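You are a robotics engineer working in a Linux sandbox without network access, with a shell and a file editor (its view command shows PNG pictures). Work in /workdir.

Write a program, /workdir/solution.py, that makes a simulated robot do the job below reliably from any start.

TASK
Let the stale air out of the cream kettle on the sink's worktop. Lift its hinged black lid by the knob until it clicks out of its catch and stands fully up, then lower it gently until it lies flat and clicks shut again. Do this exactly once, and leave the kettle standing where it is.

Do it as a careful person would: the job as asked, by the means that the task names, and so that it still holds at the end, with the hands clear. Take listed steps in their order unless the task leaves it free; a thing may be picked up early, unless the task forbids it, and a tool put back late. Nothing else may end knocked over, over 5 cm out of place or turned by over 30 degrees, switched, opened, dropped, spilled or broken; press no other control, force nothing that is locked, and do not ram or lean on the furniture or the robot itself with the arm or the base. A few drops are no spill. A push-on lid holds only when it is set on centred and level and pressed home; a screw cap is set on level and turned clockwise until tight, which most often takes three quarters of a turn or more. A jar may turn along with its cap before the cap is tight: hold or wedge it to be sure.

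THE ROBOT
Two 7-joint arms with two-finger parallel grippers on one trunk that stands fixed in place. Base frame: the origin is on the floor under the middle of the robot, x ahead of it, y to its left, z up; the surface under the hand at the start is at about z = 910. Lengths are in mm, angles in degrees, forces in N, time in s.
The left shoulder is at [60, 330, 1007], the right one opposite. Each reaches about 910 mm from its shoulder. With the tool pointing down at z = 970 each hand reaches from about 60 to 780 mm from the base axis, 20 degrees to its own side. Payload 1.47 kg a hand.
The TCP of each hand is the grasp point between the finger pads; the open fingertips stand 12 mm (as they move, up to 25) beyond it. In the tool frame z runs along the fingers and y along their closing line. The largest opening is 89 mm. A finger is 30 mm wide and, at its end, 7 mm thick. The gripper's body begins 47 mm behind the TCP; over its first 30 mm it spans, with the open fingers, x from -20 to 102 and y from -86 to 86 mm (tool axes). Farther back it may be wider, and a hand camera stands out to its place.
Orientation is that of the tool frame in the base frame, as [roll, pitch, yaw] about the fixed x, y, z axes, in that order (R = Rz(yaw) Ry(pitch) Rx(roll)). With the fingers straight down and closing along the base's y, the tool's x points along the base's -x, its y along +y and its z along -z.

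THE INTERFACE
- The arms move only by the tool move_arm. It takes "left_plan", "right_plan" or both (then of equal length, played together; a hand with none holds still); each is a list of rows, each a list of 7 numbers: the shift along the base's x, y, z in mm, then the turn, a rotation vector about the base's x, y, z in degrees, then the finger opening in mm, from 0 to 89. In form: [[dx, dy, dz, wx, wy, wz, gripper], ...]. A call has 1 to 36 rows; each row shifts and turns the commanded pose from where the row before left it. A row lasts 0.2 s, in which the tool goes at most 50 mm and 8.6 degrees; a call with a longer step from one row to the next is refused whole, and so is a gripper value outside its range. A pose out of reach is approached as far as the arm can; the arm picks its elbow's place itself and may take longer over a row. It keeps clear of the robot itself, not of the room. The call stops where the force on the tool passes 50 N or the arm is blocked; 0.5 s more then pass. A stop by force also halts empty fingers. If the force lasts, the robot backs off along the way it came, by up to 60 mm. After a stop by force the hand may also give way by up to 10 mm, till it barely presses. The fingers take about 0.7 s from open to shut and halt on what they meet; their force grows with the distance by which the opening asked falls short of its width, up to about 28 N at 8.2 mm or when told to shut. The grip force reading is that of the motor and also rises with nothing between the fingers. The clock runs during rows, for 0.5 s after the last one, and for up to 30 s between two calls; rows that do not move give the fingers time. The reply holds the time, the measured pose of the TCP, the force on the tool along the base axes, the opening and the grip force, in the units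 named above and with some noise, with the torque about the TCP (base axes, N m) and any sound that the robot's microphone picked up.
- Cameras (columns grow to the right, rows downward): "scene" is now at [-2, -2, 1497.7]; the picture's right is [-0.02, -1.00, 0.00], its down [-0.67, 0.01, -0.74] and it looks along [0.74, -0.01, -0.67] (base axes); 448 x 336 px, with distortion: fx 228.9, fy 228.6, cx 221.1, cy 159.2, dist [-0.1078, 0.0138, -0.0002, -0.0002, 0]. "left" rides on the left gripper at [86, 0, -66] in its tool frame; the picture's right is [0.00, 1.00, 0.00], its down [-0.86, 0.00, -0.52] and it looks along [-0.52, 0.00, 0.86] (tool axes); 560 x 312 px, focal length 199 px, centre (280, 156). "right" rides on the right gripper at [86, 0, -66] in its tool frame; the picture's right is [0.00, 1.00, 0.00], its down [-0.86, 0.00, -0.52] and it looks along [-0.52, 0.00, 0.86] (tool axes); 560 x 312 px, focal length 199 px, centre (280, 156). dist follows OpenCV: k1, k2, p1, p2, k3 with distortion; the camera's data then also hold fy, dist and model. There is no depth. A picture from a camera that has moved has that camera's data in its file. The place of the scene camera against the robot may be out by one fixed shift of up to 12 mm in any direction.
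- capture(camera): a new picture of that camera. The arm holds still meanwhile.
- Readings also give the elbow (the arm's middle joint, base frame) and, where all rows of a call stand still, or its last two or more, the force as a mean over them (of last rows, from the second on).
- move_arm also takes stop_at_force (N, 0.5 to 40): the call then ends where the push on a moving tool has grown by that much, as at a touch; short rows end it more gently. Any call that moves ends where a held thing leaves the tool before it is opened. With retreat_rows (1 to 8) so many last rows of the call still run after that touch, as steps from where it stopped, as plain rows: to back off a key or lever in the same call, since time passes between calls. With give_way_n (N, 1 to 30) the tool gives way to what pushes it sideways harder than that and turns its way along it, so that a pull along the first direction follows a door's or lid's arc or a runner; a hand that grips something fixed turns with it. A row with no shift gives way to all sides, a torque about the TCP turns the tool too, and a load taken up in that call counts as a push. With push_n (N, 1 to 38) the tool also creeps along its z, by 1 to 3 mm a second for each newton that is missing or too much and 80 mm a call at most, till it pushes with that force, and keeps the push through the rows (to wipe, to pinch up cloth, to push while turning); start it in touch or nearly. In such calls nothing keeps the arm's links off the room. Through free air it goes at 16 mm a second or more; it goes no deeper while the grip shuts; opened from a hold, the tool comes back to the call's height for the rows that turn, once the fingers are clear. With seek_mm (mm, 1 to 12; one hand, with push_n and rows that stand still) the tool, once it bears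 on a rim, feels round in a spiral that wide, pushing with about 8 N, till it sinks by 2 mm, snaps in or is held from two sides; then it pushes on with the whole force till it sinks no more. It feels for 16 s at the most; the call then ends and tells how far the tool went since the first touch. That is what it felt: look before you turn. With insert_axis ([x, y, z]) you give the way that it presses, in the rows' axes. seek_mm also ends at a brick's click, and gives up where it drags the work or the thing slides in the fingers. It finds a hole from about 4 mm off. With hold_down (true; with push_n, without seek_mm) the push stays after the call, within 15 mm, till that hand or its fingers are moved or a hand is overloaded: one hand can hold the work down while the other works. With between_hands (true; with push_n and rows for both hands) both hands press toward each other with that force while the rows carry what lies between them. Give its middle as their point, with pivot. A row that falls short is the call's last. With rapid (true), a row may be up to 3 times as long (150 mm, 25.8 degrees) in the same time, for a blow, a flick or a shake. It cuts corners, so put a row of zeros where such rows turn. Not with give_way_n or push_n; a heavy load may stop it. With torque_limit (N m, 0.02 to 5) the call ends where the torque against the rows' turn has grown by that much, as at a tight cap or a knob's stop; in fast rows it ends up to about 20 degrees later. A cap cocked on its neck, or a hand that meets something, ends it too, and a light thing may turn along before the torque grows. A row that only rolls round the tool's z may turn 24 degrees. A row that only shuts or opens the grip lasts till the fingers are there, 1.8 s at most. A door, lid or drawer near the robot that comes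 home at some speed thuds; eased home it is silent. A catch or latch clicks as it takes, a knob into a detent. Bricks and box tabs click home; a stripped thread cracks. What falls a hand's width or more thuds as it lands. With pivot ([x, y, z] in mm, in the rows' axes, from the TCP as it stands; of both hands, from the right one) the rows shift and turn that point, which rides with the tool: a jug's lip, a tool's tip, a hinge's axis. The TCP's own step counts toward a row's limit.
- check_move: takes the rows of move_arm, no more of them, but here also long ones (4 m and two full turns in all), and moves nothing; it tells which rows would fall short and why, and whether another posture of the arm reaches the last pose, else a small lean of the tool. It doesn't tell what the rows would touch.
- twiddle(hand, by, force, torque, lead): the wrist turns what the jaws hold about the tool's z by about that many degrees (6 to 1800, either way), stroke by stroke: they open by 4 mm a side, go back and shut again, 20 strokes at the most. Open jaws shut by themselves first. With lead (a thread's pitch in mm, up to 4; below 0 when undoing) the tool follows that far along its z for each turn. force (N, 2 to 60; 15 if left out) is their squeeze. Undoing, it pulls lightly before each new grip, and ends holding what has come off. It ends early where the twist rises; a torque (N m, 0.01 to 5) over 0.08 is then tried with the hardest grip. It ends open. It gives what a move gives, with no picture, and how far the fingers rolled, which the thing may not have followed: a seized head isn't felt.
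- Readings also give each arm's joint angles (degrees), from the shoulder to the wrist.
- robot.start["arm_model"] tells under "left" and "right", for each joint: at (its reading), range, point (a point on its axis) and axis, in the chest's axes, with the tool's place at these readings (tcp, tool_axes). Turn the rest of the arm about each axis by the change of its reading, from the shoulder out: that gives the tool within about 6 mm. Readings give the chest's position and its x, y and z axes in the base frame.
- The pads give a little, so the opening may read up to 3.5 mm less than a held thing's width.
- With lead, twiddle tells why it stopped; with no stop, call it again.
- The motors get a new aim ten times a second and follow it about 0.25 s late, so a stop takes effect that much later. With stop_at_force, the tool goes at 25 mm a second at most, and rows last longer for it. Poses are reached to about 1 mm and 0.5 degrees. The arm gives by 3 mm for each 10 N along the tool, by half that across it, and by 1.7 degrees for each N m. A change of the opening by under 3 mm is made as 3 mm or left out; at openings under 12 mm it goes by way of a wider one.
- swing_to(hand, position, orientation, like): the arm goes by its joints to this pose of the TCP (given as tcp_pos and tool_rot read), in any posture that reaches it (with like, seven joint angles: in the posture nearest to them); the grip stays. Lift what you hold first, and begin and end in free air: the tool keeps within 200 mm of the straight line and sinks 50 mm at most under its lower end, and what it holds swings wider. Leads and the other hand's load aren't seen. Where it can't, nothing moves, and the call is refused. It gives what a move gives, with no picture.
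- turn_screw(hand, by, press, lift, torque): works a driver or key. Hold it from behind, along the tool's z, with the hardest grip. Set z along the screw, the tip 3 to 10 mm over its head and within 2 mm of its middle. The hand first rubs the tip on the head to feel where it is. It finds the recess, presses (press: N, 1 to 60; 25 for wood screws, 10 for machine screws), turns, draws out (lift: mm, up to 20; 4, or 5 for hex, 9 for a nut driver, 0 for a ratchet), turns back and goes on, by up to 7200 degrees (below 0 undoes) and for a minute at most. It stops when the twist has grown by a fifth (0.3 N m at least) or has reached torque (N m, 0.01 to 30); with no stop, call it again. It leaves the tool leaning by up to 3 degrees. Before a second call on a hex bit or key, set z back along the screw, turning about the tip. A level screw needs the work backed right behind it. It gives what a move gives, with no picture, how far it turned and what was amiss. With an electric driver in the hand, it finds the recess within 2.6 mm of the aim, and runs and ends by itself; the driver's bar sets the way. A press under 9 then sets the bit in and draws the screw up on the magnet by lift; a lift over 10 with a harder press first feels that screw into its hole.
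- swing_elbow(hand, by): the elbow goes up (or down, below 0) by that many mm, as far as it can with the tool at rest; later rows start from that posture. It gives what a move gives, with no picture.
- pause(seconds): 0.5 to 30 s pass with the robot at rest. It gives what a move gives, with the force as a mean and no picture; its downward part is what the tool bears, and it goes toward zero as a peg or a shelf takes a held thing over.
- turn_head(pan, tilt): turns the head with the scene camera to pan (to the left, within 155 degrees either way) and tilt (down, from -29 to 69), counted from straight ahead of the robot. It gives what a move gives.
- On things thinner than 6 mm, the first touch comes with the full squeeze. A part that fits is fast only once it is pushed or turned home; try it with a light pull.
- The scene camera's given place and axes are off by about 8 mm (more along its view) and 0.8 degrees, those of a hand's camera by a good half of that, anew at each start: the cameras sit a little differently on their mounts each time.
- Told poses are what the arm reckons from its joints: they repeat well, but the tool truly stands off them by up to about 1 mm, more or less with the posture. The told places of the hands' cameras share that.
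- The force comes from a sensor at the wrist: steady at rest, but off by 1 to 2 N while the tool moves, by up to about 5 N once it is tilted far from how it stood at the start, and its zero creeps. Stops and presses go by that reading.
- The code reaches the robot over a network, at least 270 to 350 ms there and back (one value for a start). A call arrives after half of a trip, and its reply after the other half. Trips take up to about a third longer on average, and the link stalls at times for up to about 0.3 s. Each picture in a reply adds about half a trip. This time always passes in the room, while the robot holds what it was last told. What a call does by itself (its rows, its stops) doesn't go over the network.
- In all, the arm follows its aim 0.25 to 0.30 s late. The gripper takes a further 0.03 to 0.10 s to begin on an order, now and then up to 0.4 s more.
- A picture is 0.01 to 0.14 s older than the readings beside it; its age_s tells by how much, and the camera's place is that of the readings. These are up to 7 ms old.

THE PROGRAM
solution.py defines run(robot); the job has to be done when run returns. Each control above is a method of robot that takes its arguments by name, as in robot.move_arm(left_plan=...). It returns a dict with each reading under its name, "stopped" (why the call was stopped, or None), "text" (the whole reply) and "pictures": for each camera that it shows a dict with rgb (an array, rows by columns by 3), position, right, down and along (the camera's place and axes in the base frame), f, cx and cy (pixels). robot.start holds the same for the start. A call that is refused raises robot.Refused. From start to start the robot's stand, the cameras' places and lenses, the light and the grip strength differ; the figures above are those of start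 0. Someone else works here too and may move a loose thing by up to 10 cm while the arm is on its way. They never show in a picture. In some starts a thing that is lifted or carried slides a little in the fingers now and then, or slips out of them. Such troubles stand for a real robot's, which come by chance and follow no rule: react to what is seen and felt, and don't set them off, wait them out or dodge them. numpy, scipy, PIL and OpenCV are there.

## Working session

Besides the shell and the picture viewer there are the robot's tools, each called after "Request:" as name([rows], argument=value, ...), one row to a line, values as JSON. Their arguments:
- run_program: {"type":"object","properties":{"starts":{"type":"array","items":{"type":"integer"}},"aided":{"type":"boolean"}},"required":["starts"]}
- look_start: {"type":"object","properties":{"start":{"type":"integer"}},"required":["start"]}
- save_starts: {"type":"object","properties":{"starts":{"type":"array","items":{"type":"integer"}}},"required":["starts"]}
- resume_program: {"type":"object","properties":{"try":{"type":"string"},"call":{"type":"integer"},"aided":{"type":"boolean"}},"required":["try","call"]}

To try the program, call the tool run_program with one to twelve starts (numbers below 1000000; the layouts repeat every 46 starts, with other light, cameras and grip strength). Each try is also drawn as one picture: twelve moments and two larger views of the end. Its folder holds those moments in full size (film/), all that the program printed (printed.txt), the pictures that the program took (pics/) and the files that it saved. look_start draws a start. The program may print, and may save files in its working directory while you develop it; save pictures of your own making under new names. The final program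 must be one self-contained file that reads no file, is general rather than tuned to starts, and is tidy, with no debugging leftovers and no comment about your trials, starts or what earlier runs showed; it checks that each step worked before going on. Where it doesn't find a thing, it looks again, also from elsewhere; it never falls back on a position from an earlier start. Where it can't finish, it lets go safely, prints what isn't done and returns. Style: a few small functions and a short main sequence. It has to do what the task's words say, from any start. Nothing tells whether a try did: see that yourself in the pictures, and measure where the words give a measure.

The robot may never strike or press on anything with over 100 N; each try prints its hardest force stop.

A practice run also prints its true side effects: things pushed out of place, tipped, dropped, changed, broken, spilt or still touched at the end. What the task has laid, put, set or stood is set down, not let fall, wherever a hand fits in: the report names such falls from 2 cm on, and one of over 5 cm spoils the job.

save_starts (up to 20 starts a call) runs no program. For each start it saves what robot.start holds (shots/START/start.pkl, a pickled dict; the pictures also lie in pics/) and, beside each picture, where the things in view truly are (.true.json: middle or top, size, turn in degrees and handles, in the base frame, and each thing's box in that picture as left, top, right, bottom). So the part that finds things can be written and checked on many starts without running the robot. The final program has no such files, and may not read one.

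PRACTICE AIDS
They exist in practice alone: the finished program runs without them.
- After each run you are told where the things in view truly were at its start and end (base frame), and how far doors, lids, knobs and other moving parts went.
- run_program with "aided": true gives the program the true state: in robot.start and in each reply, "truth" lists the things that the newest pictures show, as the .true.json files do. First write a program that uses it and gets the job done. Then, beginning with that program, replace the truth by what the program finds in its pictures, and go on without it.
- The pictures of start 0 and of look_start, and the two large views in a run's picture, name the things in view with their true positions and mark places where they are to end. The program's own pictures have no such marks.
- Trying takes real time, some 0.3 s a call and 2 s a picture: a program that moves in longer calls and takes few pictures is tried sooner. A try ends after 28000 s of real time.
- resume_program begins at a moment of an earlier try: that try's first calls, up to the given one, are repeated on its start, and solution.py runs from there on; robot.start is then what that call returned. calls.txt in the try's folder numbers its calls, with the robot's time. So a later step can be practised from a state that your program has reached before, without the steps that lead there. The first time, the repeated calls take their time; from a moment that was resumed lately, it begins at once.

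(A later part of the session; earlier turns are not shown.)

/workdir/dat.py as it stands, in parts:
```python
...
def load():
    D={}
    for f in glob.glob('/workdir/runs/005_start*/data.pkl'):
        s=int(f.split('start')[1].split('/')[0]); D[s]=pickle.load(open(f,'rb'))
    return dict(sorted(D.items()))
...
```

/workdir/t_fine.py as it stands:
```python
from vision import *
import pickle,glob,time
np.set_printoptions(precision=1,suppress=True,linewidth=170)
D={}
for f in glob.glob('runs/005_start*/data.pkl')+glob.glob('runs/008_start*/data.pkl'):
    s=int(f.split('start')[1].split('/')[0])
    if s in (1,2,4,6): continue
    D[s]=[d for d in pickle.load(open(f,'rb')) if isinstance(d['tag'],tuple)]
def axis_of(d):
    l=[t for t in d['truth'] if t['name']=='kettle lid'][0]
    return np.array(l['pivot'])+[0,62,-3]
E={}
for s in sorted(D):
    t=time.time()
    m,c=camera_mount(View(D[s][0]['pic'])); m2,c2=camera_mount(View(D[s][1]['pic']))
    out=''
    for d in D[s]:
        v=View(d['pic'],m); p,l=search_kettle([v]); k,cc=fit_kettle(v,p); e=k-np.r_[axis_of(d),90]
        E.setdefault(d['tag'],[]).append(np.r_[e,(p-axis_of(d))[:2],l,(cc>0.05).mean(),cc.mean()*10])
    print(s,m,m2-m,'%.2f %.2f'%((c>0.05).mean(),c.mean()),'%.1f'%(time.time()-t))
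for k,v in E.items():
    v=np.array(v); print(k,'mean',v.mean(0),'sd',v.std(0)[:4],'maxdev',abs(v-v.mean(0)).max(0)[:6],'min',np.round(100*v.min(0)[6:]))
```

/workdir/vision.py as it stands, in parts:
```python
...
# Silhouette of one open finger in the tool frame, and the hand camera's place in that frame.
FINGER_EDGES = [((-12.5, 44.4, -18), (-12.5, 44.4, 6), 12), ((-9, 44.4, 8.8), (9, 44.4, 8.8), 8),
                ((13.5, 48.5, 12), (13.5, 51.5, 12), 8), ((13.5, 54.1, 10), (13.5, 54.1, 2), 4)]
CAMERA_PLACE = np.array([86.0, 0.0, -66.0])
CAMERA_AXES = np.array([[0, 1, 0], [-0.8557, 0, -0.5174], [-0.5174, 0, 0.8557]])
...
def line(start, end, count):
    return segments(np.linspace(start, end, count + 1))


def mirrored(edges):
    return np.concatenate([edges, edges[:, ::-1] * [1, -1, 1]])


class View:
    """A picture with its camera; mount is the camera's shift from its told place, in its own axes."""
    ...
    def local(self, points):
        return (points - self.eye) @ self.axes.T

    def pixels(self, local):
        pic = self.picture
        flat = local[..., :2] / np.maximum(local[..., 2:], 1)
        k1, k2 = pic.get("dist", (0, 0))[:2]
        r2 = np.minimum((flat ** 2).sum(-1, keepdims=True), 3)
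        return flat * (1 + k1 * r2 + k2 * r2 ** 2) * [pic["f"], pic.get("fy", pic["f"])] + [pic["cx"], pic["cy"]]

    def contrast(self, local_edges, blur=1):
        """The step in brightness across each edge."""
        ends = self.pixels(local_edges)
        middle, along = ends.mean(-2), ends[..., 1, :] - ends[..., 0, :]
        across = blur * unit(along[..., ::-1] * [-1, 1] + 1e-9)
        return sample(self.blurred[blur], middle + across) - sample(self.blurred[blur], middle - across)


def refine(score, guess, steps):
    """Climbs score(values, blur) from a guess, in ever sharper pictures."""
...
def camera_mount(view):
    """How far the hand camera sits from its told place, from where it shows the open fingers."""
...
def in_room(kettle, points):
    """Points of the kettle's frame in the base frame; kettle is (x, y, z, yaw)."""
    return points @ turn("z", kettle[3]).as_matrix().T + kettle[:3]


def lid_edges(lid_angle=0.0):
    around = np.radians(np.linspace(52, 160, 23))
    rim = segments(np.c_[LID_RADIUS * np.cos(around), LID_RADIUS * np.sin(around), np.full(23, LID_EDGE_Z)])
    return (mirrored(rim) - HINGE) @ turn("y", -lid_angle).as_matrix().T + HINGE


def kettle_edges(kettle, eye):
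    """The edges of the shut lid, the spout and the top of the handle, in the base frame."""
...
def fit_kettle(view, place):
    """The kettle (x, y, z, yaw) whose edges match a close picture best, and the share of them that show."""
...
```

```bash
cd /workdir; python3 - <<'E'
s=open('vision.py').read()
s=s.replace("""FINGER_EDGES = [((-12.5, 44.4, -18), (-12.5, 44.4, 6), 12), ((-9, 44.4, 8.8), (9, 44.4, 8.8), 8),
                ((13.5, 48.5, 12), (13.5, 51.5, 12), 8), ((13.5, 54.1, 10), (13.5, 54.1, 2), 4)]""",
"""FINGER_EDGES = [((13.5, 54.1, 2), (13.5, 54.1, 10), 4), ((13.5, 51.5, 12), (13.5, 48.5, 12), 8),
                ((9, 44.4, 8.8), (-9, 44.4, 8.8), 8), ((-12.5, 44.4, 6), (-12.5, 44.4, -18), 12)]""")
open('vision.py','w').write(s)
E
python3 t_fine.py
```

```text
0 [ -3.1  -2.  -13.6] [-0.   0.   0.1] 1.00 0.44 24.7
3 [5.5 2.4 3.1] [-0. -0.  0.] 0.94 0.41 23.6
5 [ 2.8 -6.1  0. ] [ 0.  -0.  -0.1] 1.00 0.40 25.2
7 [ 3.8 -3.7 -1.2] [ 0.  -0.  -0.1] 1.00 0.38 22.2
8 [-4.5 -3.8  2.8] [ 0. -0.  0.] 0.94 0.41 24.7
9 [ 4.3  0.  -7.6] [ 0.  -0.2  0.1] 1.00 0.40 21.1
10 [ 0.4  4.1 -5. ] [-0.  -0.1  0. ] 1.00 0.44 27.7
11 [-1.  -1.9 -4.9] [ 0.  -0.  -0.1] 1.00 0.42 26.1
12 [ -0.1   0.4 -13.4] [-0. -0. -0.] 1.00 0.37 25.6
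13 [ 1.5 -0.2  2.8] [ 0. -0. -0.] 0.94 0.44 28.9
14 [ 5.3 -2.5 -7.8] [0.  0.  0.1] 1.00 0.48 26.2
15 [-3.1 -5.4  1.2] [-0.   0.1 -0.1] 1.00 0.45 28.2
18 [-3.9 -0.2 -1.8] [-0.  0.  0.] 1.00 0.46 30.5
(0, 30, 170, 0) mean [0.6 0.4 0.9 0.3 3.5 0.2 0.9 1.  3.4] sd [1.6 1.2 2.1 0.4] maxdev [2.6 2.5 4.6 0.6 9.5 6.2] min [ 84.  96. 283.]
(0, 30, 100, 0) mean [ 0.5  0.2  0.7  0.3  0.3 -1.2  0.8  1.   3.5] sd [1.3 1.  1.6 0.2] maxdev [2.8 2.3 3.4 0.5 8.3 5.2] min [ 65.  96. 282.]
(0, 30, 60, 0) mean [ 0.3  0.1  0.8  0.3  1.2 -1.2  0.7  0.9  3.4] sd [1.1 0.9 1.3 0.3] maxdev [2.6 2.1 3.4 0.6 5.2 5.2] min [ 64.  92. 274.]
(0, 30, 100, 40) mean [ 0.  -0.9  1.2  0.5  2.6 -1.8  0.7  0.9  3.1] sd [1.1 1.2 1.4 0.4] maxdev [2.3 2.3 3.1 0.6 8.6 3.8] min [ 64.  90. 256.]
(0, 30, 100, -40) mean [-2.8  0.4  2.7 -1.8  3.1  0.1  0.7  0.8  2.7] sd [5.3 1.5 4.7 3.3] maxdev [10.4  3.4  9.7  7.3  4.9  6.1] min [ 63.  54. 130.]
(-25, 30, 100, 0) mean [-2.4 -1.4  2.2 -3.8  1.2  1.5  0.8  0.8  2.4] sd [3.5 2.1 3.3 4. ] maxdev [8.2 2.8 7.9 4.9 7.2 6.5] min [ 64.  54. 126.]
(0, 10, 110, 0) mean [-2.  -0.8  2.7  0.2 -0.6 -3.2  0.7  0.9  3. ] sd [1.4 1.3 1.5 2.3] maxdev [ 2.   3.3  2.8  7.8 11.4  7.2] min [ 63.  51. 125.]
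(35, 30, 100, 0) mean [ 0.5  0.5  0.1  0.3 -0.2 -1.5  0.8  0.9  3.2] sd [1.2 1.1 0.7 0.3] maxdev [2.3 1.9 1.3 0.5 4.2 3.5] min [ 80.  87. 276.]
(20, 50, 100, 0) mean [-2.1 30.1  3.4  3.2 -1.5 22.7  0.2  0.7  2.2] sd [  4.4 104.6  14.3   7.8] maxdev [ 12.4 362.4  45.8  26.5   4.5 303.3] min [  9.  35. 160.]
(-20, 30, 100, 0) mean [ 0.9 -0.1  0.6 -1.9  2.4  1.4  0.7  0.9  2.8] sd [1.1 1.2 2.5 4.8] maxdev [1.9 2.3 4.2 9.5 5.6 2.6] min [ 69.  65. 182.]
(30, 30, 100, 0) mean [0.6 0.1 0.2 0.5 0.  1.4 0.9 0.9 3.2] sd [1.  1.1 1.8 0.4] maxdev [1.3 1.6 3.2 0.7 2.  2.6] min [ 83.  90. 260.]
```

```bash
cd /workdir; cat > t_fine2.py <<'E'
from vision import *
import pickle,glob,time
np.set_printoptions(precision=1,suppress=True,linewidth=190,sign=' ',floatmode='fixed')
D={}
for f in glob.glob('runs/005_start*/data.pkl')+glob.glob('runs/008_start*/data.pkl'):
    s=int(f.split('start')[1].split('/')[0])
    if s in (1,2,4,6): continue
    D[s]=[d for d in pickle.load(open(f,'rb')) if d['tag'] not in('start',)]
def axis_of(d):
    l=[t for t in d['truth'] if t['name']=='kettle lid'][0]
    return np.array(l['pivot'])+[0,62,-3]
g,M=pickle.load(open('bundle.pkl','rb'))
T=[]
for s in sorted(D):
    m,c=camera_mount(View(D[s][0]['pic']))
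    out=[]
    for d in D[s]:
        if d['tag'] in [(0,30,170,0),(0,30,100,0),(0,30,60,0),'at']:
            v=View(d['pic'],m); k0=np.r_[axis_of(d),90]
            k=refine(lambda k,b: v.contrast(v.local(kettle_edges(k,v.eye)),b).mean(),k0,[1,1,1,1])
            out.append(np.r_[v.axes@(k-k0)[:3],(k-k0)[3]])
    print('%2d'%s,*out,M[s][3:])
    for d in D[s]:
        if d['tag']==(-25,30,100,0) and len(T)<2 or d['tag'] in('at','top') and s in(10,12):
            v=View(d['pic'],m); k,_=fit_kettle(v,axis_of(d)) if d['tag']!='top' else (np.r_[axis_of(d),90],0)
            im=cv2.resize((255*(d['pic']['rgb']/255)**.7).astype('uint8'),None,fx=2,fy=2,interpolation=cv2.INTER_CUBIC)
            e=kettle_edges(k,v.eye)
            if d['tag']=='top': e=np.concatenate([in_room(k,lid_edges(82)),e[-16:]])
            for p in v.pixels(v.local(e)).mean(1): cv2.circle(im,tuple(((p+.5)*2).astype(int).tolist()),1,(255,0,0),-1)
            T.append(im[120:,260:900])
cv2.imwrite('pics/a.png',np.vstack([np.hstack(T[:3]),np.hstack(T[3:6])])[...,::-1])
E
python3 t_fine2.py
```

```text
 0 [ 0.1 -0.9  0.7  0.4] [ 0.5 -0.7  0.5  0.5] [ 0.6 -0.7  0.2  0.3] [ 0.3  0.5 -0.5]
 3 [-1.1 -1.4 -3.2  0.1] [-1.1 -1.4 -3.1  0.1] [-1.1 -1.3 -3.0  0.2] [ 0.7 -0.3  0.1]
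 5 [-0.5 -3.1  0.5 -0.1] [-0.4 -2.5  1.0  0.1] [-0.3 -1.9  0.0 -0.0] [ 1.0 -0.2  0.1]
 7 [-0.1 -1.2  3.0  0.4] [ 0.0 -1.1  1.8  0.5] [ 0.1 -1.0  1.2  0.5] [ 0.2  0.3 -0.5]
 8 [ 2.2 -0.3 -2.1  0.0] [ 2.2 -0.4 -2.3  0.0] [ 2.1 -0.5 -2.3 -0.1] [ 0.3  0.7  0.2]
 9 [-1.9 -2.2 -0.8  0.9] [-0.8 -1.5 -0.4  0.8] [-0.6 -1.0 -0.5  0.9] [ 0.6 -0.3 -0.6]
10 [ 0.7 -1.3 -0.8  0.3] [ 0.7 -1.3 -0.5  0.4] [ 0.8 -1.0 -0.1  0.6] [ 1.2 -1.1 -0.1 -0.2] [ 0.5  0.7 -0.5]
11 [-0.6 -1.8  0.4  0.6] [-0.4 -1.2  0.0  0.5] [-0.0 -1.4 -0.2  0.4] [ 0.3 -0.8 -2.3  0.4] [ 0.4  0.2 -0.5]
12 [-1.3 -1.0  4.6  0.4] [-1.0 -0.6  3.4  0.2] [-0.9 -0.4  3.1  0.4] [-1.2 -0.2 -1.5  0.8] [ 0.0 -0.1 -0.4]
13 [-1.4  1.5 -0.6 -0.1] [-1.5  1.6 -1.5  0.0] [-1.5  1.6 -1.5 -0.0] [-0.2 -0.5  0.1]
14 [ 0.9 -0.1 -3.5 -0.2] [ 0.7 -0.3 -2.1  0.1] [ 0.5 -0.2 -1.6  0.1] [ 0.5 -0.1 -1.2 -0.8] [ 0.3  0.4  0.2]
15 [ 0.4  0.2 -0.1  1.0] [ 0.2  0.5  0.4  0.4] [ 0.3  0.2 -1.0  0.6] [-0.1  0.2 -0.5]
18 [-2.3 -1.6 -3.7  0.7] [-1.5 -1.1 -1.8  0.5] [-1.3 -1.3 -1.5  0.7] [-1.0 -1.0 -3.0  0.6] [ 0.8 -0.4 -0.4]
```

View /workdir/pics/a.png

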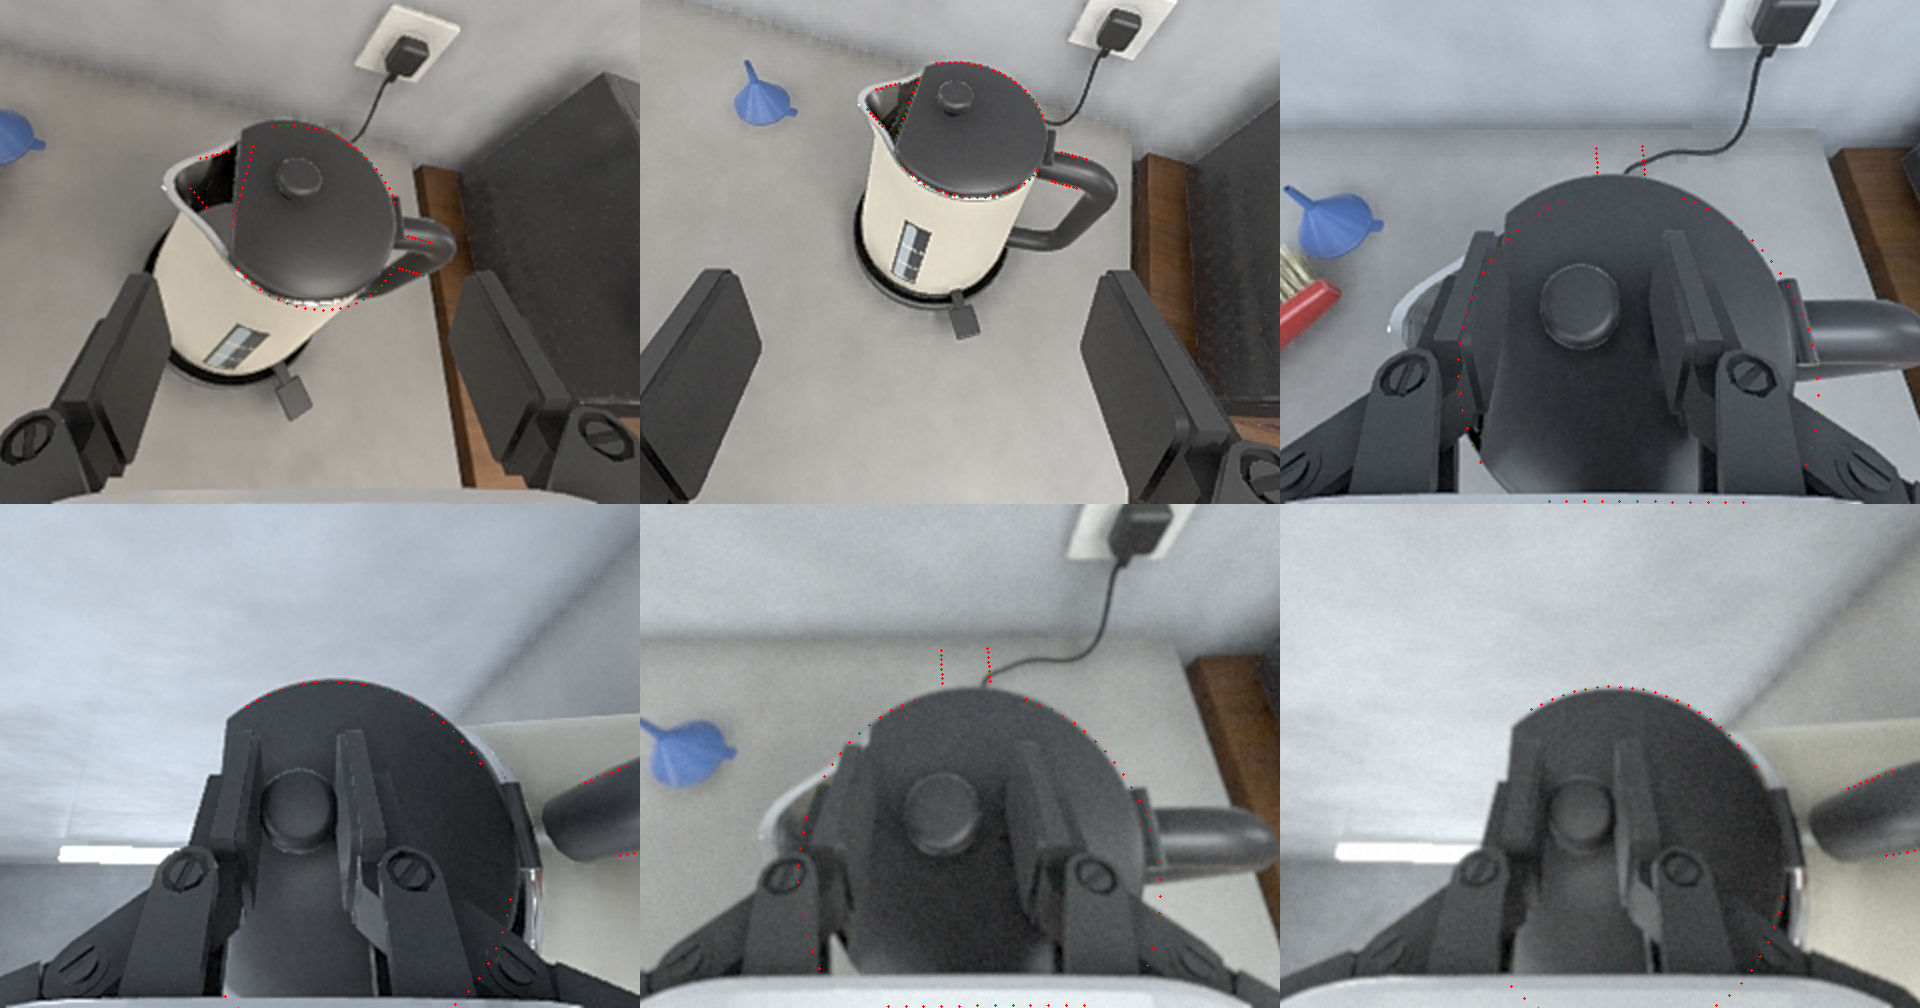

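```bash
cd /workdir; cat > t_var.py <<'E'
import vision
from vision import *
import pickle,glob,time
np.set_printoptions(precision=1,suppress=True,linewidth=190,sign=' ',floatmode='fixed')
D={}
for f in glob.glob('runs/005_start*/data.pkl')+glob.glob('runs/008_start*/data.pkl'):
    s=int(f.split('start')[1].split('/')[0])
    if s in (1,2,4,6): continue
    D[s]=[d for d in pickle.load(open(f,'rb')) if d['tag'] not in('start',)]
def axis_of(d):
    l=[t for t in d['truth'] if t['name']=='kettle lid'][0]
    return np.array(l['pivot'])+[0,62,-3]
M0={s:camera_mount(View(D[s][0]['pic']))[0] for s in D}
edges = (mirrored(np.concatenate([line(*edge) for edge in FINGER_EDGES])) - CAMERA_PLACE) @ CAMERA_AXES.T
def mk(pic,m,gam,clip):
    v=View(pic,m); v.blurred={b:cv2.GaussianBlur(np.minimum(v.shade,clip)**gam/gam,(0,0),b) for b in(1,2)}; return v
for gam,clip in [(1,1.1),(1,0.9),(1,1.5),(1,9),(2.2,1.1),(2.2,1.5),(1.5,1.3),(.5,1.1),(.5,9)]:
    E={}
    for s in sorted(D):
        v=mk(D[s][0]['pic'],(0,0,0),gam,clip); m=refine(lambda sh,b:v.contrast(edges-sh,b).mean(),M0[s],[1,1,1])
        for d in D[s]:
            if d['tag'] in [(0,30,100,0),(0,30,60,0),(35,30,100,0),(30,30,100,0)]:
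                v=mk(d['pic'],m,gam,clip); k0=np.r_[axis_of(d),90]
                k=refine(lambda k,b: v.contrast(v.local(kettle_edges(k,v.eye)),b).mean(),k0,[1,1,1,1])
                E.setdefault(d['tag'][2] if d['tag'][0]==0 else 'side',[]).append(np.r_[v.axes@(k-k0)[:3],(k-k0)[3]])
    print(gam,clip,*[(k,np.mean(v,0),np.std(v,0)) for k,v in E.items()],sep='\n   ')
E
python3 t_var.py | sed 's/array//g'
```

```text
1
   1.1
   (100, ([-0.2, -0.8, -0.3,  0.3]), ([ 1.0,  1.0,  1.8,  0.2]))
   (60, ([-0.1, -0.7, -0.5,  0.3]), ([ 1.0,  0.8,  1.5,  0.3]))
   ('side', ([ 0.0, -0.7,  0.2,  0.4]), ([ 1.0,  0.9,  1.5,  0.4]))
1
   0.9
   (100, ([-0.2, -0.8,  0.1,  0.3]), ([ 1.0,  0.9,  2.0,  0.2]))
   (60, ([-0.1, -0.7, -0.1,  0.3]), ([ 1.0,  0.8,  1.6,  0.3]))
   ('side', ([ 0.0, -0.7,  0.5,  0.3]), ([ 1.0,  0.9,  1.7,  0.4]))
1
   1.5
   (100, ([-0.2, -0.8, -0.7,  0.3]), ([ 1.0,  1.0,  1.5,  0.3]))
   (60, ([-0.1, -0.7, -0.8,  0.3]), ([ 1.0,  0.9,  1.4,  0.3]))
   ('side', ([ 0.0, -0.7,  0.1,  0.4]), ([ 1.0,  0.9,  1.4,  0.4]))
1
   9
   (100, ([-0.2, -0.8, -0.4,  0.3]), ([ 1.0,  0.9,  1.4,  0.3]))
   (60, ([-0.1, -0.7, -0.6,  0.3]), ([ 1.0,  0.8,  1.3,  0.3]))
   ('side', ([-0.0, -0.7,  0.2,  0.4]), ([ 1.0,  0.9,  1.2,  0.4]))
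2.2
   1.1
   (100, ([-0.2, -0.7, -1.0,  0.3]), ([ 1.0,  1.0,  1.6,  0.3]))
   (60, ([-0.1, -0.7, -1.1,  0.4]), ([ 1.0,  0.9,  1.2,  0.3]))
   ('side', ([ 0.1, -0.5, -0.4,  0.5]), ([ 1.0,  0.9,  1.2,  0.4]))
2.2
   1.5
   (100, ([-0.3, -0.7, -1.4,  0.3]), ([ 1.0,  1.0,  1.4,  0.3]))
   (60, ([-0.2, -0.7, -1.5,  0.3]), ([ 0.9,  0.9,  1.2,  0.3]))
   ('side', ([ 0.1, -0.6, -0.5,  0.5]), ([ 1.0,  0.9,  1.0,  0.5]))
1.5
   1.3
   (100, ([-0.2, -0.7, -0.8,  0.3]), ([ 1.0,  1.0,  1.5,  0.3]))
   (60, ([-0.1, -0.7, -1.0,  0.3]), ([ 1.0,  0.9,  1.3,  0.3]))
   ('side', ([ 0.1, -0.6, -0.2,  0.4]), ([ 1.0,  0.9,  1.3,  0.4]))
0.5
   1.1
   (100, ([-0.2, -0.8, -0.1,  0.3]), ([ 1.0,  1.0,  1.8,  0.2]))
   (60, ([-0.1, -0.7, -0.3,  0.3]), ([ 0.9,  0.8,  1.5,  0.3]))
   ('side', ([-0.0, -0.7,  0.5,  0.3]), ([ 1.0,  0.9,  1.6,  0.4]))
0.5
   9
   (100, ([-0.2, -0.8, -0.2,  0.3]), ([ 1.0,  0.9,  1.5,  0.2]))
   (60, ([-0.1, -0.7, -0.4,  0.3]), ([ 1.0,  0.8,  1.3,  0.3]))
   ('side', ([-0.0, -0.7,  0.4,  0.4]), ([ 1.0,  0.9,  1.4,  0.4]))
```

```bash
cd /workdir && ls && cat vision.py && cat base.py && cat kin.py
```

```text
base.py
bundle.pkl
bundle.py
dat.py
kin.py
ls_true.py
mont.py
pics
runs
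shots
solution.py
start0
t_coarse.py
t_fine.py
t_fine2.py
t_var.py
vision.py
zoom.py
import cv2
import numpy as np
from scipy.ndimage import map_coordinates
from scipy.optimize import minimize
from scipy.spatial.transform import Rotation

WORKTOP_Z = 910.0
UP = np.array([0.0, 0.0, 1.0])

# The kettle, in mm in its own frame: origin in the middle of its rim, x to the spout, z up.
RIM_HEIGHT = 212.0
LID_RADIUS, LID_EDGE_Z, LID_CUT_X = 59.8, 2.5, 43.6
HANDLE_RADIUS, HANDLE_Z = 11.4, -17.7
HINGE = np.array([-62.0, 0.0, 3.0])
KNOB = np.array([13.0, 0.0, 26.0])

# Silhouette of one open finger in the tool frame, and the hand camera's place in that frame.
FINGER_EDGES = [((13.5, 54.1, 2), (13.5, 54.1, 10), 4), ((13.5, 51.5, 12), (13.5, 48.5, 12), 8),
                ((9, 44.4, 8.8), (-9, 44.4, 8.8), 8), ((-12.5, 44.4, 6), (-12.5, 44.4, -18), 12)]
CAMERA_PLACE = np.array([86.0, 0.0, -66.0])
CAMERA_AXES = np.array([[0, 1, 0], [-0.8557, 0, -0.5174], [-0.5174, 0, 0.8557]])


def unit(v):
    return v / np.linalg.norm(v, axis=-1, keepdims=True)


def turn(axis, degrees):
    return Rotation.from_euler(axis, degrees, degrees=True)


def grid(*ranges):
    return np.stack(np.meshgrid(*[np.arange(*r) for r in ranges]), -1).reshape(-1, len(ranges))


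def sample(image, pixels):
    return map_coordinates(image, [pixels[..., 1], pixels[..., 0]], order=1)


def segments(points):
    """Short edges joining the points; in a picture the brighter side lies to their right."""
    return np.stack([points[:-1], points[1:]], 1)


def line(start, end, count):
    return segments(np.linspace(start, end, count + 1))


def mirrored(edges):
    return np.concatenate([edges, edges[:, ::-1] * [1, -1, 1]])


class View:
    """A picture with its camera; mount is the camera's shift from its told place, in its own axes."""

    def __init__(self, picture, mount=(0, 0, 0)):
        self.picture = picture
        self.axes = np.array([picture["right"], picture["down"], picture["along"]])
        self.eye = picture["position"] + np.asarray(mount) @ self.axes
        self.rgb = picture["rgb"].astype(np.float32) + 1
        self.shade = self.rgb.mean(2) / np.median(self.rgb.mean(2))
        self.blurred = {blur: cv2.GaussianBlur(np.minimum(self.shade, 1.1), (0, 0), blur) for blur in (1, 2, 4)}

    def local(self, points):
        return (points - self.eye) @ self.axes.T

    def pixels(self, local):
        pic = self.picture
        flat = local[..., :2] / np.maximum(local[..., 2:], 1)
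        k1, k2 = pic.get("dist", (0, 0))[:2]
        r2 = np.minimum((flat ** 2).sum(-1, keepdims=True), 3)
        return flat * (1 + k1 * r2 + k2 * r2 ** 2) * [pic["f"], pic.get("fy", pic["f"])] + [pic["cx"], pic["cy"]]

    def contrast(self, local_edges, blur=1):
        """The step in brightness across each edge."""
        ends = self.pixels(local_edges)
        middle, along = ends.mean(-2), ends[..., 1, :] - ends[..., 0, :]
        across = blur * unit(along[..., ::-1] * [-1, 1] + 1e-9)
        return sample(self.blurred[blur], middle + across) - sample(self.blurred[blur], middle - across)


def refine(score, guess, steps):
    """Climbs score(values, blur) from a guess, in ever sharper pictures."""
    for blur in (2, 1):
        simplex = guess + np.vstack([np.zeros(len(guess)), np.diag(steps) * blur])
        guess = minimize(lambda v: -score(v, blur), guess, method="Nelder-Mead",
                         options={"initial_simplex": simplex, "xatol": 0.05}).x
    return guess


def camera_mount(view):
    """How far the hand camera sits from its told place, from where it shows the open fingers."""
    edges = (mirrored(np.concatenate([line(*edge) for edge in FINGER_EDGES])) - CAMERA_PLACE) @ CAMERA_AXES.T
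    shifts = grid((-15, 16, 1.5), (-15, 16, 1.5), (-24, 25, 3.0))
    guess = shifts[view.contrast(edges - shifts[:, None, None], 2).mean(-1).argmax()]
    mount = refine(lambda shift, blur: view.contrast(edges - shift, blur).mean(), guess, [1, 1, 1])
    return mount, view.contrast(edges - mount)


def in_room(kettle, points):
    """Points of the kettle's frame in the base frame; kettle is (x, y, z, yaw)."""
    return points @ turn("z", kettle[3]).as_matrix().T + kettle[:3]


def lid_edges(lid_angle=0.0):
    around = np.radians(np.linspace(52, 160, 23))
    rim = segments(np.c_[LID_RADIUS * np.cos(around), LID_RADIUS * np.sin(around), np.full(23, LID_EDGE_Z)])
    return (mirrored(rim) - HINGE) @ turn("y", -lid_angle).as_matrix().T + HINGE


def kettle_edges(kettle, eye):
    """The edges of the shut lid, the spout and the top of the handle, in the base frame."""
    cut = line((LID_CUT_X, 30, 4.5), (LID_CUT_X, -30, 4.5), 12)
    spout = mirrored(line((72, 9.1, 0), (55, 22.1, 0), 6))
    handle = in_room(kettle, line((-74, 0, HANDLE_Z), (-96, 0, HANDLE_Z), 8))
    side = HANDLE_RADIUS * unit(np.cross(handle[0, 1] - handle[0, 0], eye - handle[0, 0]))
    return np.concatenate([in_room(kettle, np.concatenate([lid_edges(), cut, spout])),
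                           handle + side, handle[:, ::-1] - side])


def kettle_likeness(view, places):
    """For each place of the rim, how much the picture shows a cream body under a black lid (0 to 1)."""
    yellow = cv2.GaussianBlur(np.log(view.rgb[..., :2].mean(2) / view.rgb[..., 2]), (0, 0), 1)
    yellow -= np.median(yellow)
    cream = np.clip((yellow - 0.03) / 0.05, 0, 1) * (yellow < 0.45) * (view.shade > 0.75)
    black = np.clip((0.8 - view.shade) / 0.2, 0, 1)
    near = unit((view.eye - places) * [1, 1, 0])
    frames = np.stack([near, np.cross(UP, near), np.broadcast_to(UP, near.shape)], 1)

    def share(image, rings, bearings):
        points = np.array([[r * np.cos(a), r * np.sin(a), z] for r, z in rings for a in np.radians(bearings)])
        return sample(image, view.pixels(view.local(places[:, None] + points @ frames))).mean(1)

    body = share(cream, [(61, -20), (65, -60), (69, -105), (73, -150)], range(-60, 61, 20))
    beside = share(cream, [(85, -60), (92, -130)], (-85, 85))
    lid = share(black, [(25, 6), (48, 4)], range(0, 360, 30))
    return body * lid * (1 - beside)


def search_kettle(views):
    """The likeliest place of the rim over the worktop, and its likeness."""
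    places = grid((300, 950, 6.0), (-500, 500, 6.0), (WORKTOP_Z + RIM_HEIGHT, WORKTOP_Z + RIM_HEIGHT + 1))
    likeness = np.mean([kettle_likeness(view, places) for view in views], 0)
    return places[likeness.argmax()], likeness.max()


def fit_kettle(view, place):
    """The kettle (x, y, z, yaw) whose edges match a close picture best, and the share of them that show."""
    def score(kettle, blur):
        return view.contrast(view.local(kettle_edges(kettle, view.eye)), blur).mean()

    places = place + grid((-20, 21, 4.0), (-20, 21, 4.0), (-20, 21, 5.0))
    guesses = []
    for yaw in range(0, 360, 10):
        edges = kettle_edges(np.r_[place, yaw], view.eye) - place
        scores = view.contrast(view.local(edges + places[:, None, None]), 4).mean(-1)
        guesses.append((scores.max(), np.r_[places[scores.argmax()], yaw]))
    kettle = refine(score, max(guesses, key=lambda guess: guess[0])[1], [1, 1, 1, 1])
    return kettle, view.contrast(view.local(kettle_edges(kettle, view.eye)))
import numpy as np, pickle
from scipy.spatial.transform import Rotation as Rot
class Arm:
    def __init__(s, robot, hand):
        s.robot, s.hand, s.last = robot, hand, robot.start
    def pose(s):
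        return np.array(s.last[s.hand+'_tcp_pos'],float), Rot.from_euler('xyz', s.last[s.hand+'_tool_rot'], degrees=True)
    def rows(s, rows, **kw):
        s.last = s.robot.move_arm(**{s.hand+'_plan': [[float(v) for v in r] for r in rows]}, **kw)
        return s.last
    def rows_to(s, p, R, grip, step=40, turn=7):
        p0, R0 = s.pose()
        d = np.asarray(p)-p0; w = (R*R0.inv()).as_rotvec(degrees=True)
        n = int(max(1, np.ceil(np.linalg.norm(d)/step), np.ceil(np.linalg.norm(w)/turn)))
        return [[*(d/n), *(w/n), grip]]*n
    def goto(s, p, R, grip, step=40, turn=7, **kw):
        return s.rows(s.rows_to(p,R,grip,step,turn), **kw)
    def show(s, tag):
        r=s.last; h=s.hand
        print(tag, r['time_s'], r[h+'_tcp_pos'], r[h+'_tool_rot'], 'F', r[h+'_contact_force'], 'T', r[h+'_wrist_torque'], 'w', r[h+'_width'], r[h+'_grip_force'], r['stopped'], {k:v for k,v in r.items() if 'sound' in k or 'heard' in k}, [t['now'] for t in r.get('truth',[]) if t['name']=='kettle lid'])
def frame(x, z):
    x=np.array(x,float); z=np.array(z,float); z/=np.linalg.norm(z); x-=z*(x@z); x/=np.linalg.norm(x)
    return Rot.from_matrix(np.c_[x,np.cross(z,x),z])
def tool(psi,phi):
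    psi,phi=np.radians([psi,phi])
    return frame([0,0,1],[np.cos(phi)*np.cos(psi),np.cos(phi)*np.sin(psi),-np.sin(phi)])
def extra(r):
    std=('time_s','left_','right_','chest','head pan',"right joints allow","left joints allow")
    return [l for l in r['text'].split('\n') if not l.startswith(std)]
import numpy as np,pickle
from scipy.spatial.transform import Rotation as Rot
from scipy.optimize import least_squares
st=pickle.load(open('/workdir/shots/0/start.pkl','rb'))
def fk(hand,q):
    m=st['arm_model'][hand]; R=np.eye(3); t=np.zeros(3); pts=[]
    for a,p,u,qq in zip(m['at'],m['point'],m['axis'],q):
        p=np.array(p);u=np.array(u)/np.linalg.norm(u)
        pts.append(R@p+t)
        r=Rot.from_rotvec(u*np.radians(qq-a)).as_matrix()
        t=t+R@(p-r@p); R=R@r
    return R@m['tcp']+t+[0,0,1007], R@np.array(m['tool_axes']).T, np.array(pts)+[0,0,1007]
def ik(hand,p,R,q0):
    m=st['arm_model'][hand]; lo,hi=np.array(m['range']).T
    def f(q):
        P,RR,_=fk(hand,q); return np.r_[P-p,200*Rot.from_matrix(RR@R.T).as_rotvec(),0.01*(q-q0)]
    r=least_squares(f,np.clip(q0,lo+2.1,hi-2.1),bounds=(lo+2,hi-2))
    return r.x,np.linalg.norm(r.fun[:6])
def tool(psi,phi):
    z=np.array([np.cos(np.radians(phi))*np.cos(np.radians(psi)),np.cos(np.radians(phi))*np.sin(np.radians(psi)),-np.sin(np.radians(phi))])
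    x=np.array([0,0,1.]); x-=z*(x@z); x/=np.linalg.norm(x)
    return np.c_[x,np.cross(z,x),z]
if __name__=='__main__':
  np.set_printoptions(precision=0,suppress=True)
  for k in [(598,-39),(698,11),(648,61),(780,60),(700,130),(500,-39),(598,-139)]:
    for psi,phi in [(0,20),(0,30),(15,30),(25,20),(15,45)]:
        q=np.array(st['arm_model']['right']['at'])
        K=np.array([*k,1148.]); H=K+[0,-75,-23]; R=tool(psi,phi); p=K-R[:,2]*12
        R0=fk('right',q)[1]; p0=fk('right',q)[0]
        w=Rot.from_matrix(R@R0.T).as_rotvec()
        for s in np.linspace(0,1,12)[1:]:
            q,e=ik('right',p0+(p-p0)*s,Rot.from_rotvec(w*s).as_matrix()@R0,q)
        out=[(q.copy(),e)]
        for a in range(0,85,12):
            r=Rot.from_euler('x',a,degrees=True).as_matrix()
            q,e=ik('right',H+r@(p-H),r@R,q); out.append((q.copy(),e))
        print(k,psi,phi,'err %.1f'%max(o[1] for o in out),out[0][0],out[-1][0])
```

```bash
cd /workdir && cat solution.py && ls runs && cat t_fine2.py && cat t_coarse.py && cat dat.py
```

```text
import numpy as np, pickle
from scipy.spatial.transform import Rotation as Rot
class Arm:
    def __init__(s, robot, hand):
        s.robot, s.hand, s.last = robot, hand, robot.start
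    def pose(s):
        return np.array(s.last[s.hand+'_tcp_pos'],float), Rot.from_euler('xyz', s.last[s.hand+'_tool_rot'], degrees=True)
    def rows(s, rows, **kw):
        s.last = s.robot.move_arm(**{s.hand+'_plan': [[float(v) for v in r] for r in rows]}, **kw)
        return s.last
    def rows_to(s, p, R, grip, step=40, turn=7):
        p0, R0 = s.pose()
        d = np.asarray(p)-p0; w = (R*R0.inv()).as_rotvec(degrees=True)
        n = int(max(1, np.ceil(np.linalg.norm(d)/step), np.ceil(np.linalg.norm(w)/turn)))
        return [[*(d/n), *(w/n), grip]]*n
    def goto(s, p, R, grip, step=40, turn=7, **kw):
        return s.rows(s.rows_to(p,R,grip,step,turn), **kw)
    def show(s, tag):
        r=s.last; h=s.hand
        print(tag, r['time_s'], r[h+'_tcp_pos'], r[h+'_tool_rot'], 'F', r[h+'_contact_force'], 'T', r[h+'_wrist_torque'], 'w', r[h+'_width'], r[h+'_grip_force'], r['stopped'], {k:v for k,v in r.items() if 'sound' in k or 'heard' in k}, [t['now'] for t in r.get('truth',[]) if t['name']=='kettle lid'])
def frame(x, z):
    x=np.array(x,float); z=np.array(z,float); z/=np.linalg.norm(z); x-=z*(x@z); x/=np.linalg.norm(x)
    return Rot.from_matrix(np.c_[x,np.cross(z,x),z])
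def tool(psi,phi):
    psi,phi=np.radians([psi,phi])
    return frame([0,0,1],[np.cos(phi)*np.cos(psi),np.cos(phi)*np.sin(psi),-np.sin(phi)])
def extra(r):
    std=('time_s','left_','right_','chest','head pan',"right joints allow","left joints allow")
    return [l for l in r['text'].split('\n') if not l.startswith(std)]
def run(robot):
    lid=[t for t in robot.start['truth'] if t['name']=='kettle lid'][0]
    k=np.array(lid['handles'][0]); H=np.array(lid['pivot'])
    b=Arm(robot,'left'); p,R=b.pose(); b.goto([p[0]-30,330,p[2]],R,89); print(extra(b.last),b.last['left_tcp_pos'],b.last['left_elbow'])
    a=Arm(robot,'right'); a.last=b.last; data=[]; log=open('log.txt','w')
    def cap(tag):
        r=robot.capture(camera='right')
        data.append(dict(tag=tag,pic=r['pictures']['right'],pos=a.last['right_tcp_pos'],rot=a.last['right_tool_rot'],width=a.last['right_width'],truth=r['truth']))
    def now(): return [t['now'] for t in a.last['truth'] if t['name']=='kettle lid'][0]
    def show(t):
        r=a.last; p,_=a.pose()
        m=np.array(r['right_wrist_torque'])+np.cross((p-H)/1000,r['right_contact_force'])
        print(t,r['time_s'],'F',r['right_contact_force'],'M %.2f'%m[0],r['right_width'],'lid',now(),np.round(r['right_joint angles']).astype(int),np.round(r['right_elbow']).astype(int),extra(r),r['stopped'] or '',file=log)
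    def go(p,R,g,tag,**kw):
        rows=a.rows_to(p,R,g,**kw); a.rows(rows+[[0]*6+[g]]*2); show(tag)
    R=tool(0,30); X,Y,Z=R.as_matrix().T
    g=k-Z*12+X*5
    p0,_=a.pose()
    go((p0+g-Z*170)/2,Rot.from_euler('xyz',[180,-30,90],degrees=True),89,'mid')
    for back in (170,100,60):
        go(g-Z*back,R,89,'view'); cap((0,30,back,0))
    go(g-Z*60,R,45,'view'); cap('narrow')
    go(g,R,45,'at',step=15); cap('at')
    a.rows([[0]*7]); a.rows([[0]*7]*3); show('grip'); cap('grip')
    def arc(d):
        n=int(np.ceil(abs(d)/2)); p,_=a.pose()
        a.rows([[0,0,0,d/n,0,0,0]]*n+[[0]*7]*3,pivot=[float(v) for v in H-p]); show('arc')
    for d in [13]*6+[2,1,1,1,1]: arc(d)
    cap('top')
    for d in [-6]+[-12]*6+[-3,-2,-1,-1,-1]: arc(d)
    cap('down')
    a.rows([[0,0,0,0,0,0,45]]); show('open')
    go(g-Z*100,R,45,'out'); go(g-Z*100,R,89,'out'); cap('after')
    for psi,phi,back,roll in [(0,30,100,40),(0,30,100,-40),(-20,30,100,0),(0,10,110,0),(30,30,100,0),(20,50,100,0)]:
        R=tool(psi,phi); X,Y,Z=R.as_matrix().T
        R=Rot.from_rotvec(Z*np.radians(roll))*R
        go(k-Z*(12+back)+X*5,R,89,'extra')
        cap((psi,phi,back,roll))
    pickle.dump(data,open('data.pkl','wb')); log.close()
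003_start0
004_start0
005_start0
005_start1
005_start13
005_start15
005_start2
005_start3
005_start4
005_start5
005_start6
005_start7
005_start8
005_start9
006_start7
007_start7
008_start10
008_start11
008_start12
008_start14
008_start18
from vision import *
import pickle,glob,time
np.set_printoptions(precision=1,suppress=True,linewidth=190,sign=' ',floatmode='fixed')
D={}
for f in glob.glob('runs/005_start*/data.pkl')+glob.glob('runs/008_start*/data.pkl'):
    s=int(f.split('start')[1].split('/')[0])
    if s in (1,2,4,6): continue
    D[s]=[d for d in pickle.load(open(f,'rb')) if d['tag'] not in('start',)]
def axis_of(d):
    l=[t for t in d['truth'] if t['name']=='kettle lid'][0]
    return np.array(l['pivot'])+[0,62,-3]
g,M=pickle.load(open('bundle.pkl','rb'))
T=[]
for s in sorted(D):
    m,c=camera_mount(View(D[s][0]['pic']))
    out=[]
    for d in D[s]:
        if d['tag'] in [(0,30,170,0),(0,30,100,0),(0,30,60,0),'at']:
            v=View(d['pic'],m); k0=np.r_[axis_of(d),90]
            k=refine(lambda k,b: v.contrast(v.local(kettle_edges(k,v.eye)),b).mean(),k0,[1,1,1,1])
            out.append(np.r_[v.axes@(k-k0)[:3],(k-k0)[3]])
    print('%2d'%s,*out,M[s][3:])
    for d in D[s]:
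        if d['tag']==(-25,30,100,0) and len(T)<2 or d['tag'] in('at','top') and s in(10,12):
            v=View(d['pic'],m); k,_=fit_kettle(v,axis_of(d)) if d['tag']!='top' else (np.r_[axis_of(d),90],0)
            im=cv2.resize((255*(d['pic']['rgb']/255)**.7).astype('uint8'),None,fx=2,fy=2,interpolation=cv2.INTER_CUBIC)
            e=kettle_edges(k,v.eye)
            if d['tag']=='top': e=np.concatenate([in_room(k,lid_edges(82)),e[-16:]])
            for p in v.pixels(v.local(e)).mean(1): cv2.circle(im,tuple(((p+.5)*2).astype(int).tolist()),1,(255,0,0),-1)
            T.append(im[120:,260:900])
cv2.imwrite('pics/a.png',np.vstack([np.hstack(T[:3]),np.hstack(T[3:6])])[...,::-1])
from vision import *
import pickle,json,os,time
np.set_printoptions(precision=0,suppress=True)
for s in sorted(int(x) for x in os.listdir('shots')):
    st=pickle.load(open(f'shots/{s}/start.pkl','rb'))
    th={t['name']:t for c in ['scene','left','right'] for t in json.load(open(f'shots/{s}/pics/000_{c}.true.json'))['things']}
    o=np.array(th['kettle lid']['pivot'])+[0,62,-3]
    t=time.time(); V=[View(st['pictures'][c]) for c in ['scene','left','right']]
    places = grid((300, 950, 6.0), (-500, 500, 6.0), (1122,1123))
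    L=[kettle_likeness(v,places) for v in V]; L.append(np.mean(L,0)); far=np.linalg.norm(places-o,axis=1)>70
    print(s,' | '.join('%s %.2f %.2f'%((places[l.argmax()]-o)[:2],l.max(),l[far].max()) for l in L),'%.1f'%(time.time()-t))
import pickle,glob,numpy as np,cv2
from scipy.spatial.transform import Rotation as Rot
def load():
    D={}
    for f in glob.glob('/workdir/runs/005_start*/data.pkl'):
        s=int(f.split('start')[1].split('/')[0]); D[s]=pickle.load(open(f,'rb'))
    return dict(sorted(D.items()))
def proj(pic,P):
    d=np.asarray(P,float)-pic['position']; z=d@pic['along']
    return np.stack([d@pic['right']/z*pic['f']+pic['cx'],d@pic['down']/z*pic['f']+pic['cy']],-1)
def toolpose(d): return np.array(d['pos']),Rot.from_euler('xyz',d['rot'],degrees=True)
def axis_of(d):
    l=[t for t in d['truth'] if t['name']=='kettle lid'][0]
    return np.array(l['pivot'])+[0,62,-3]
```

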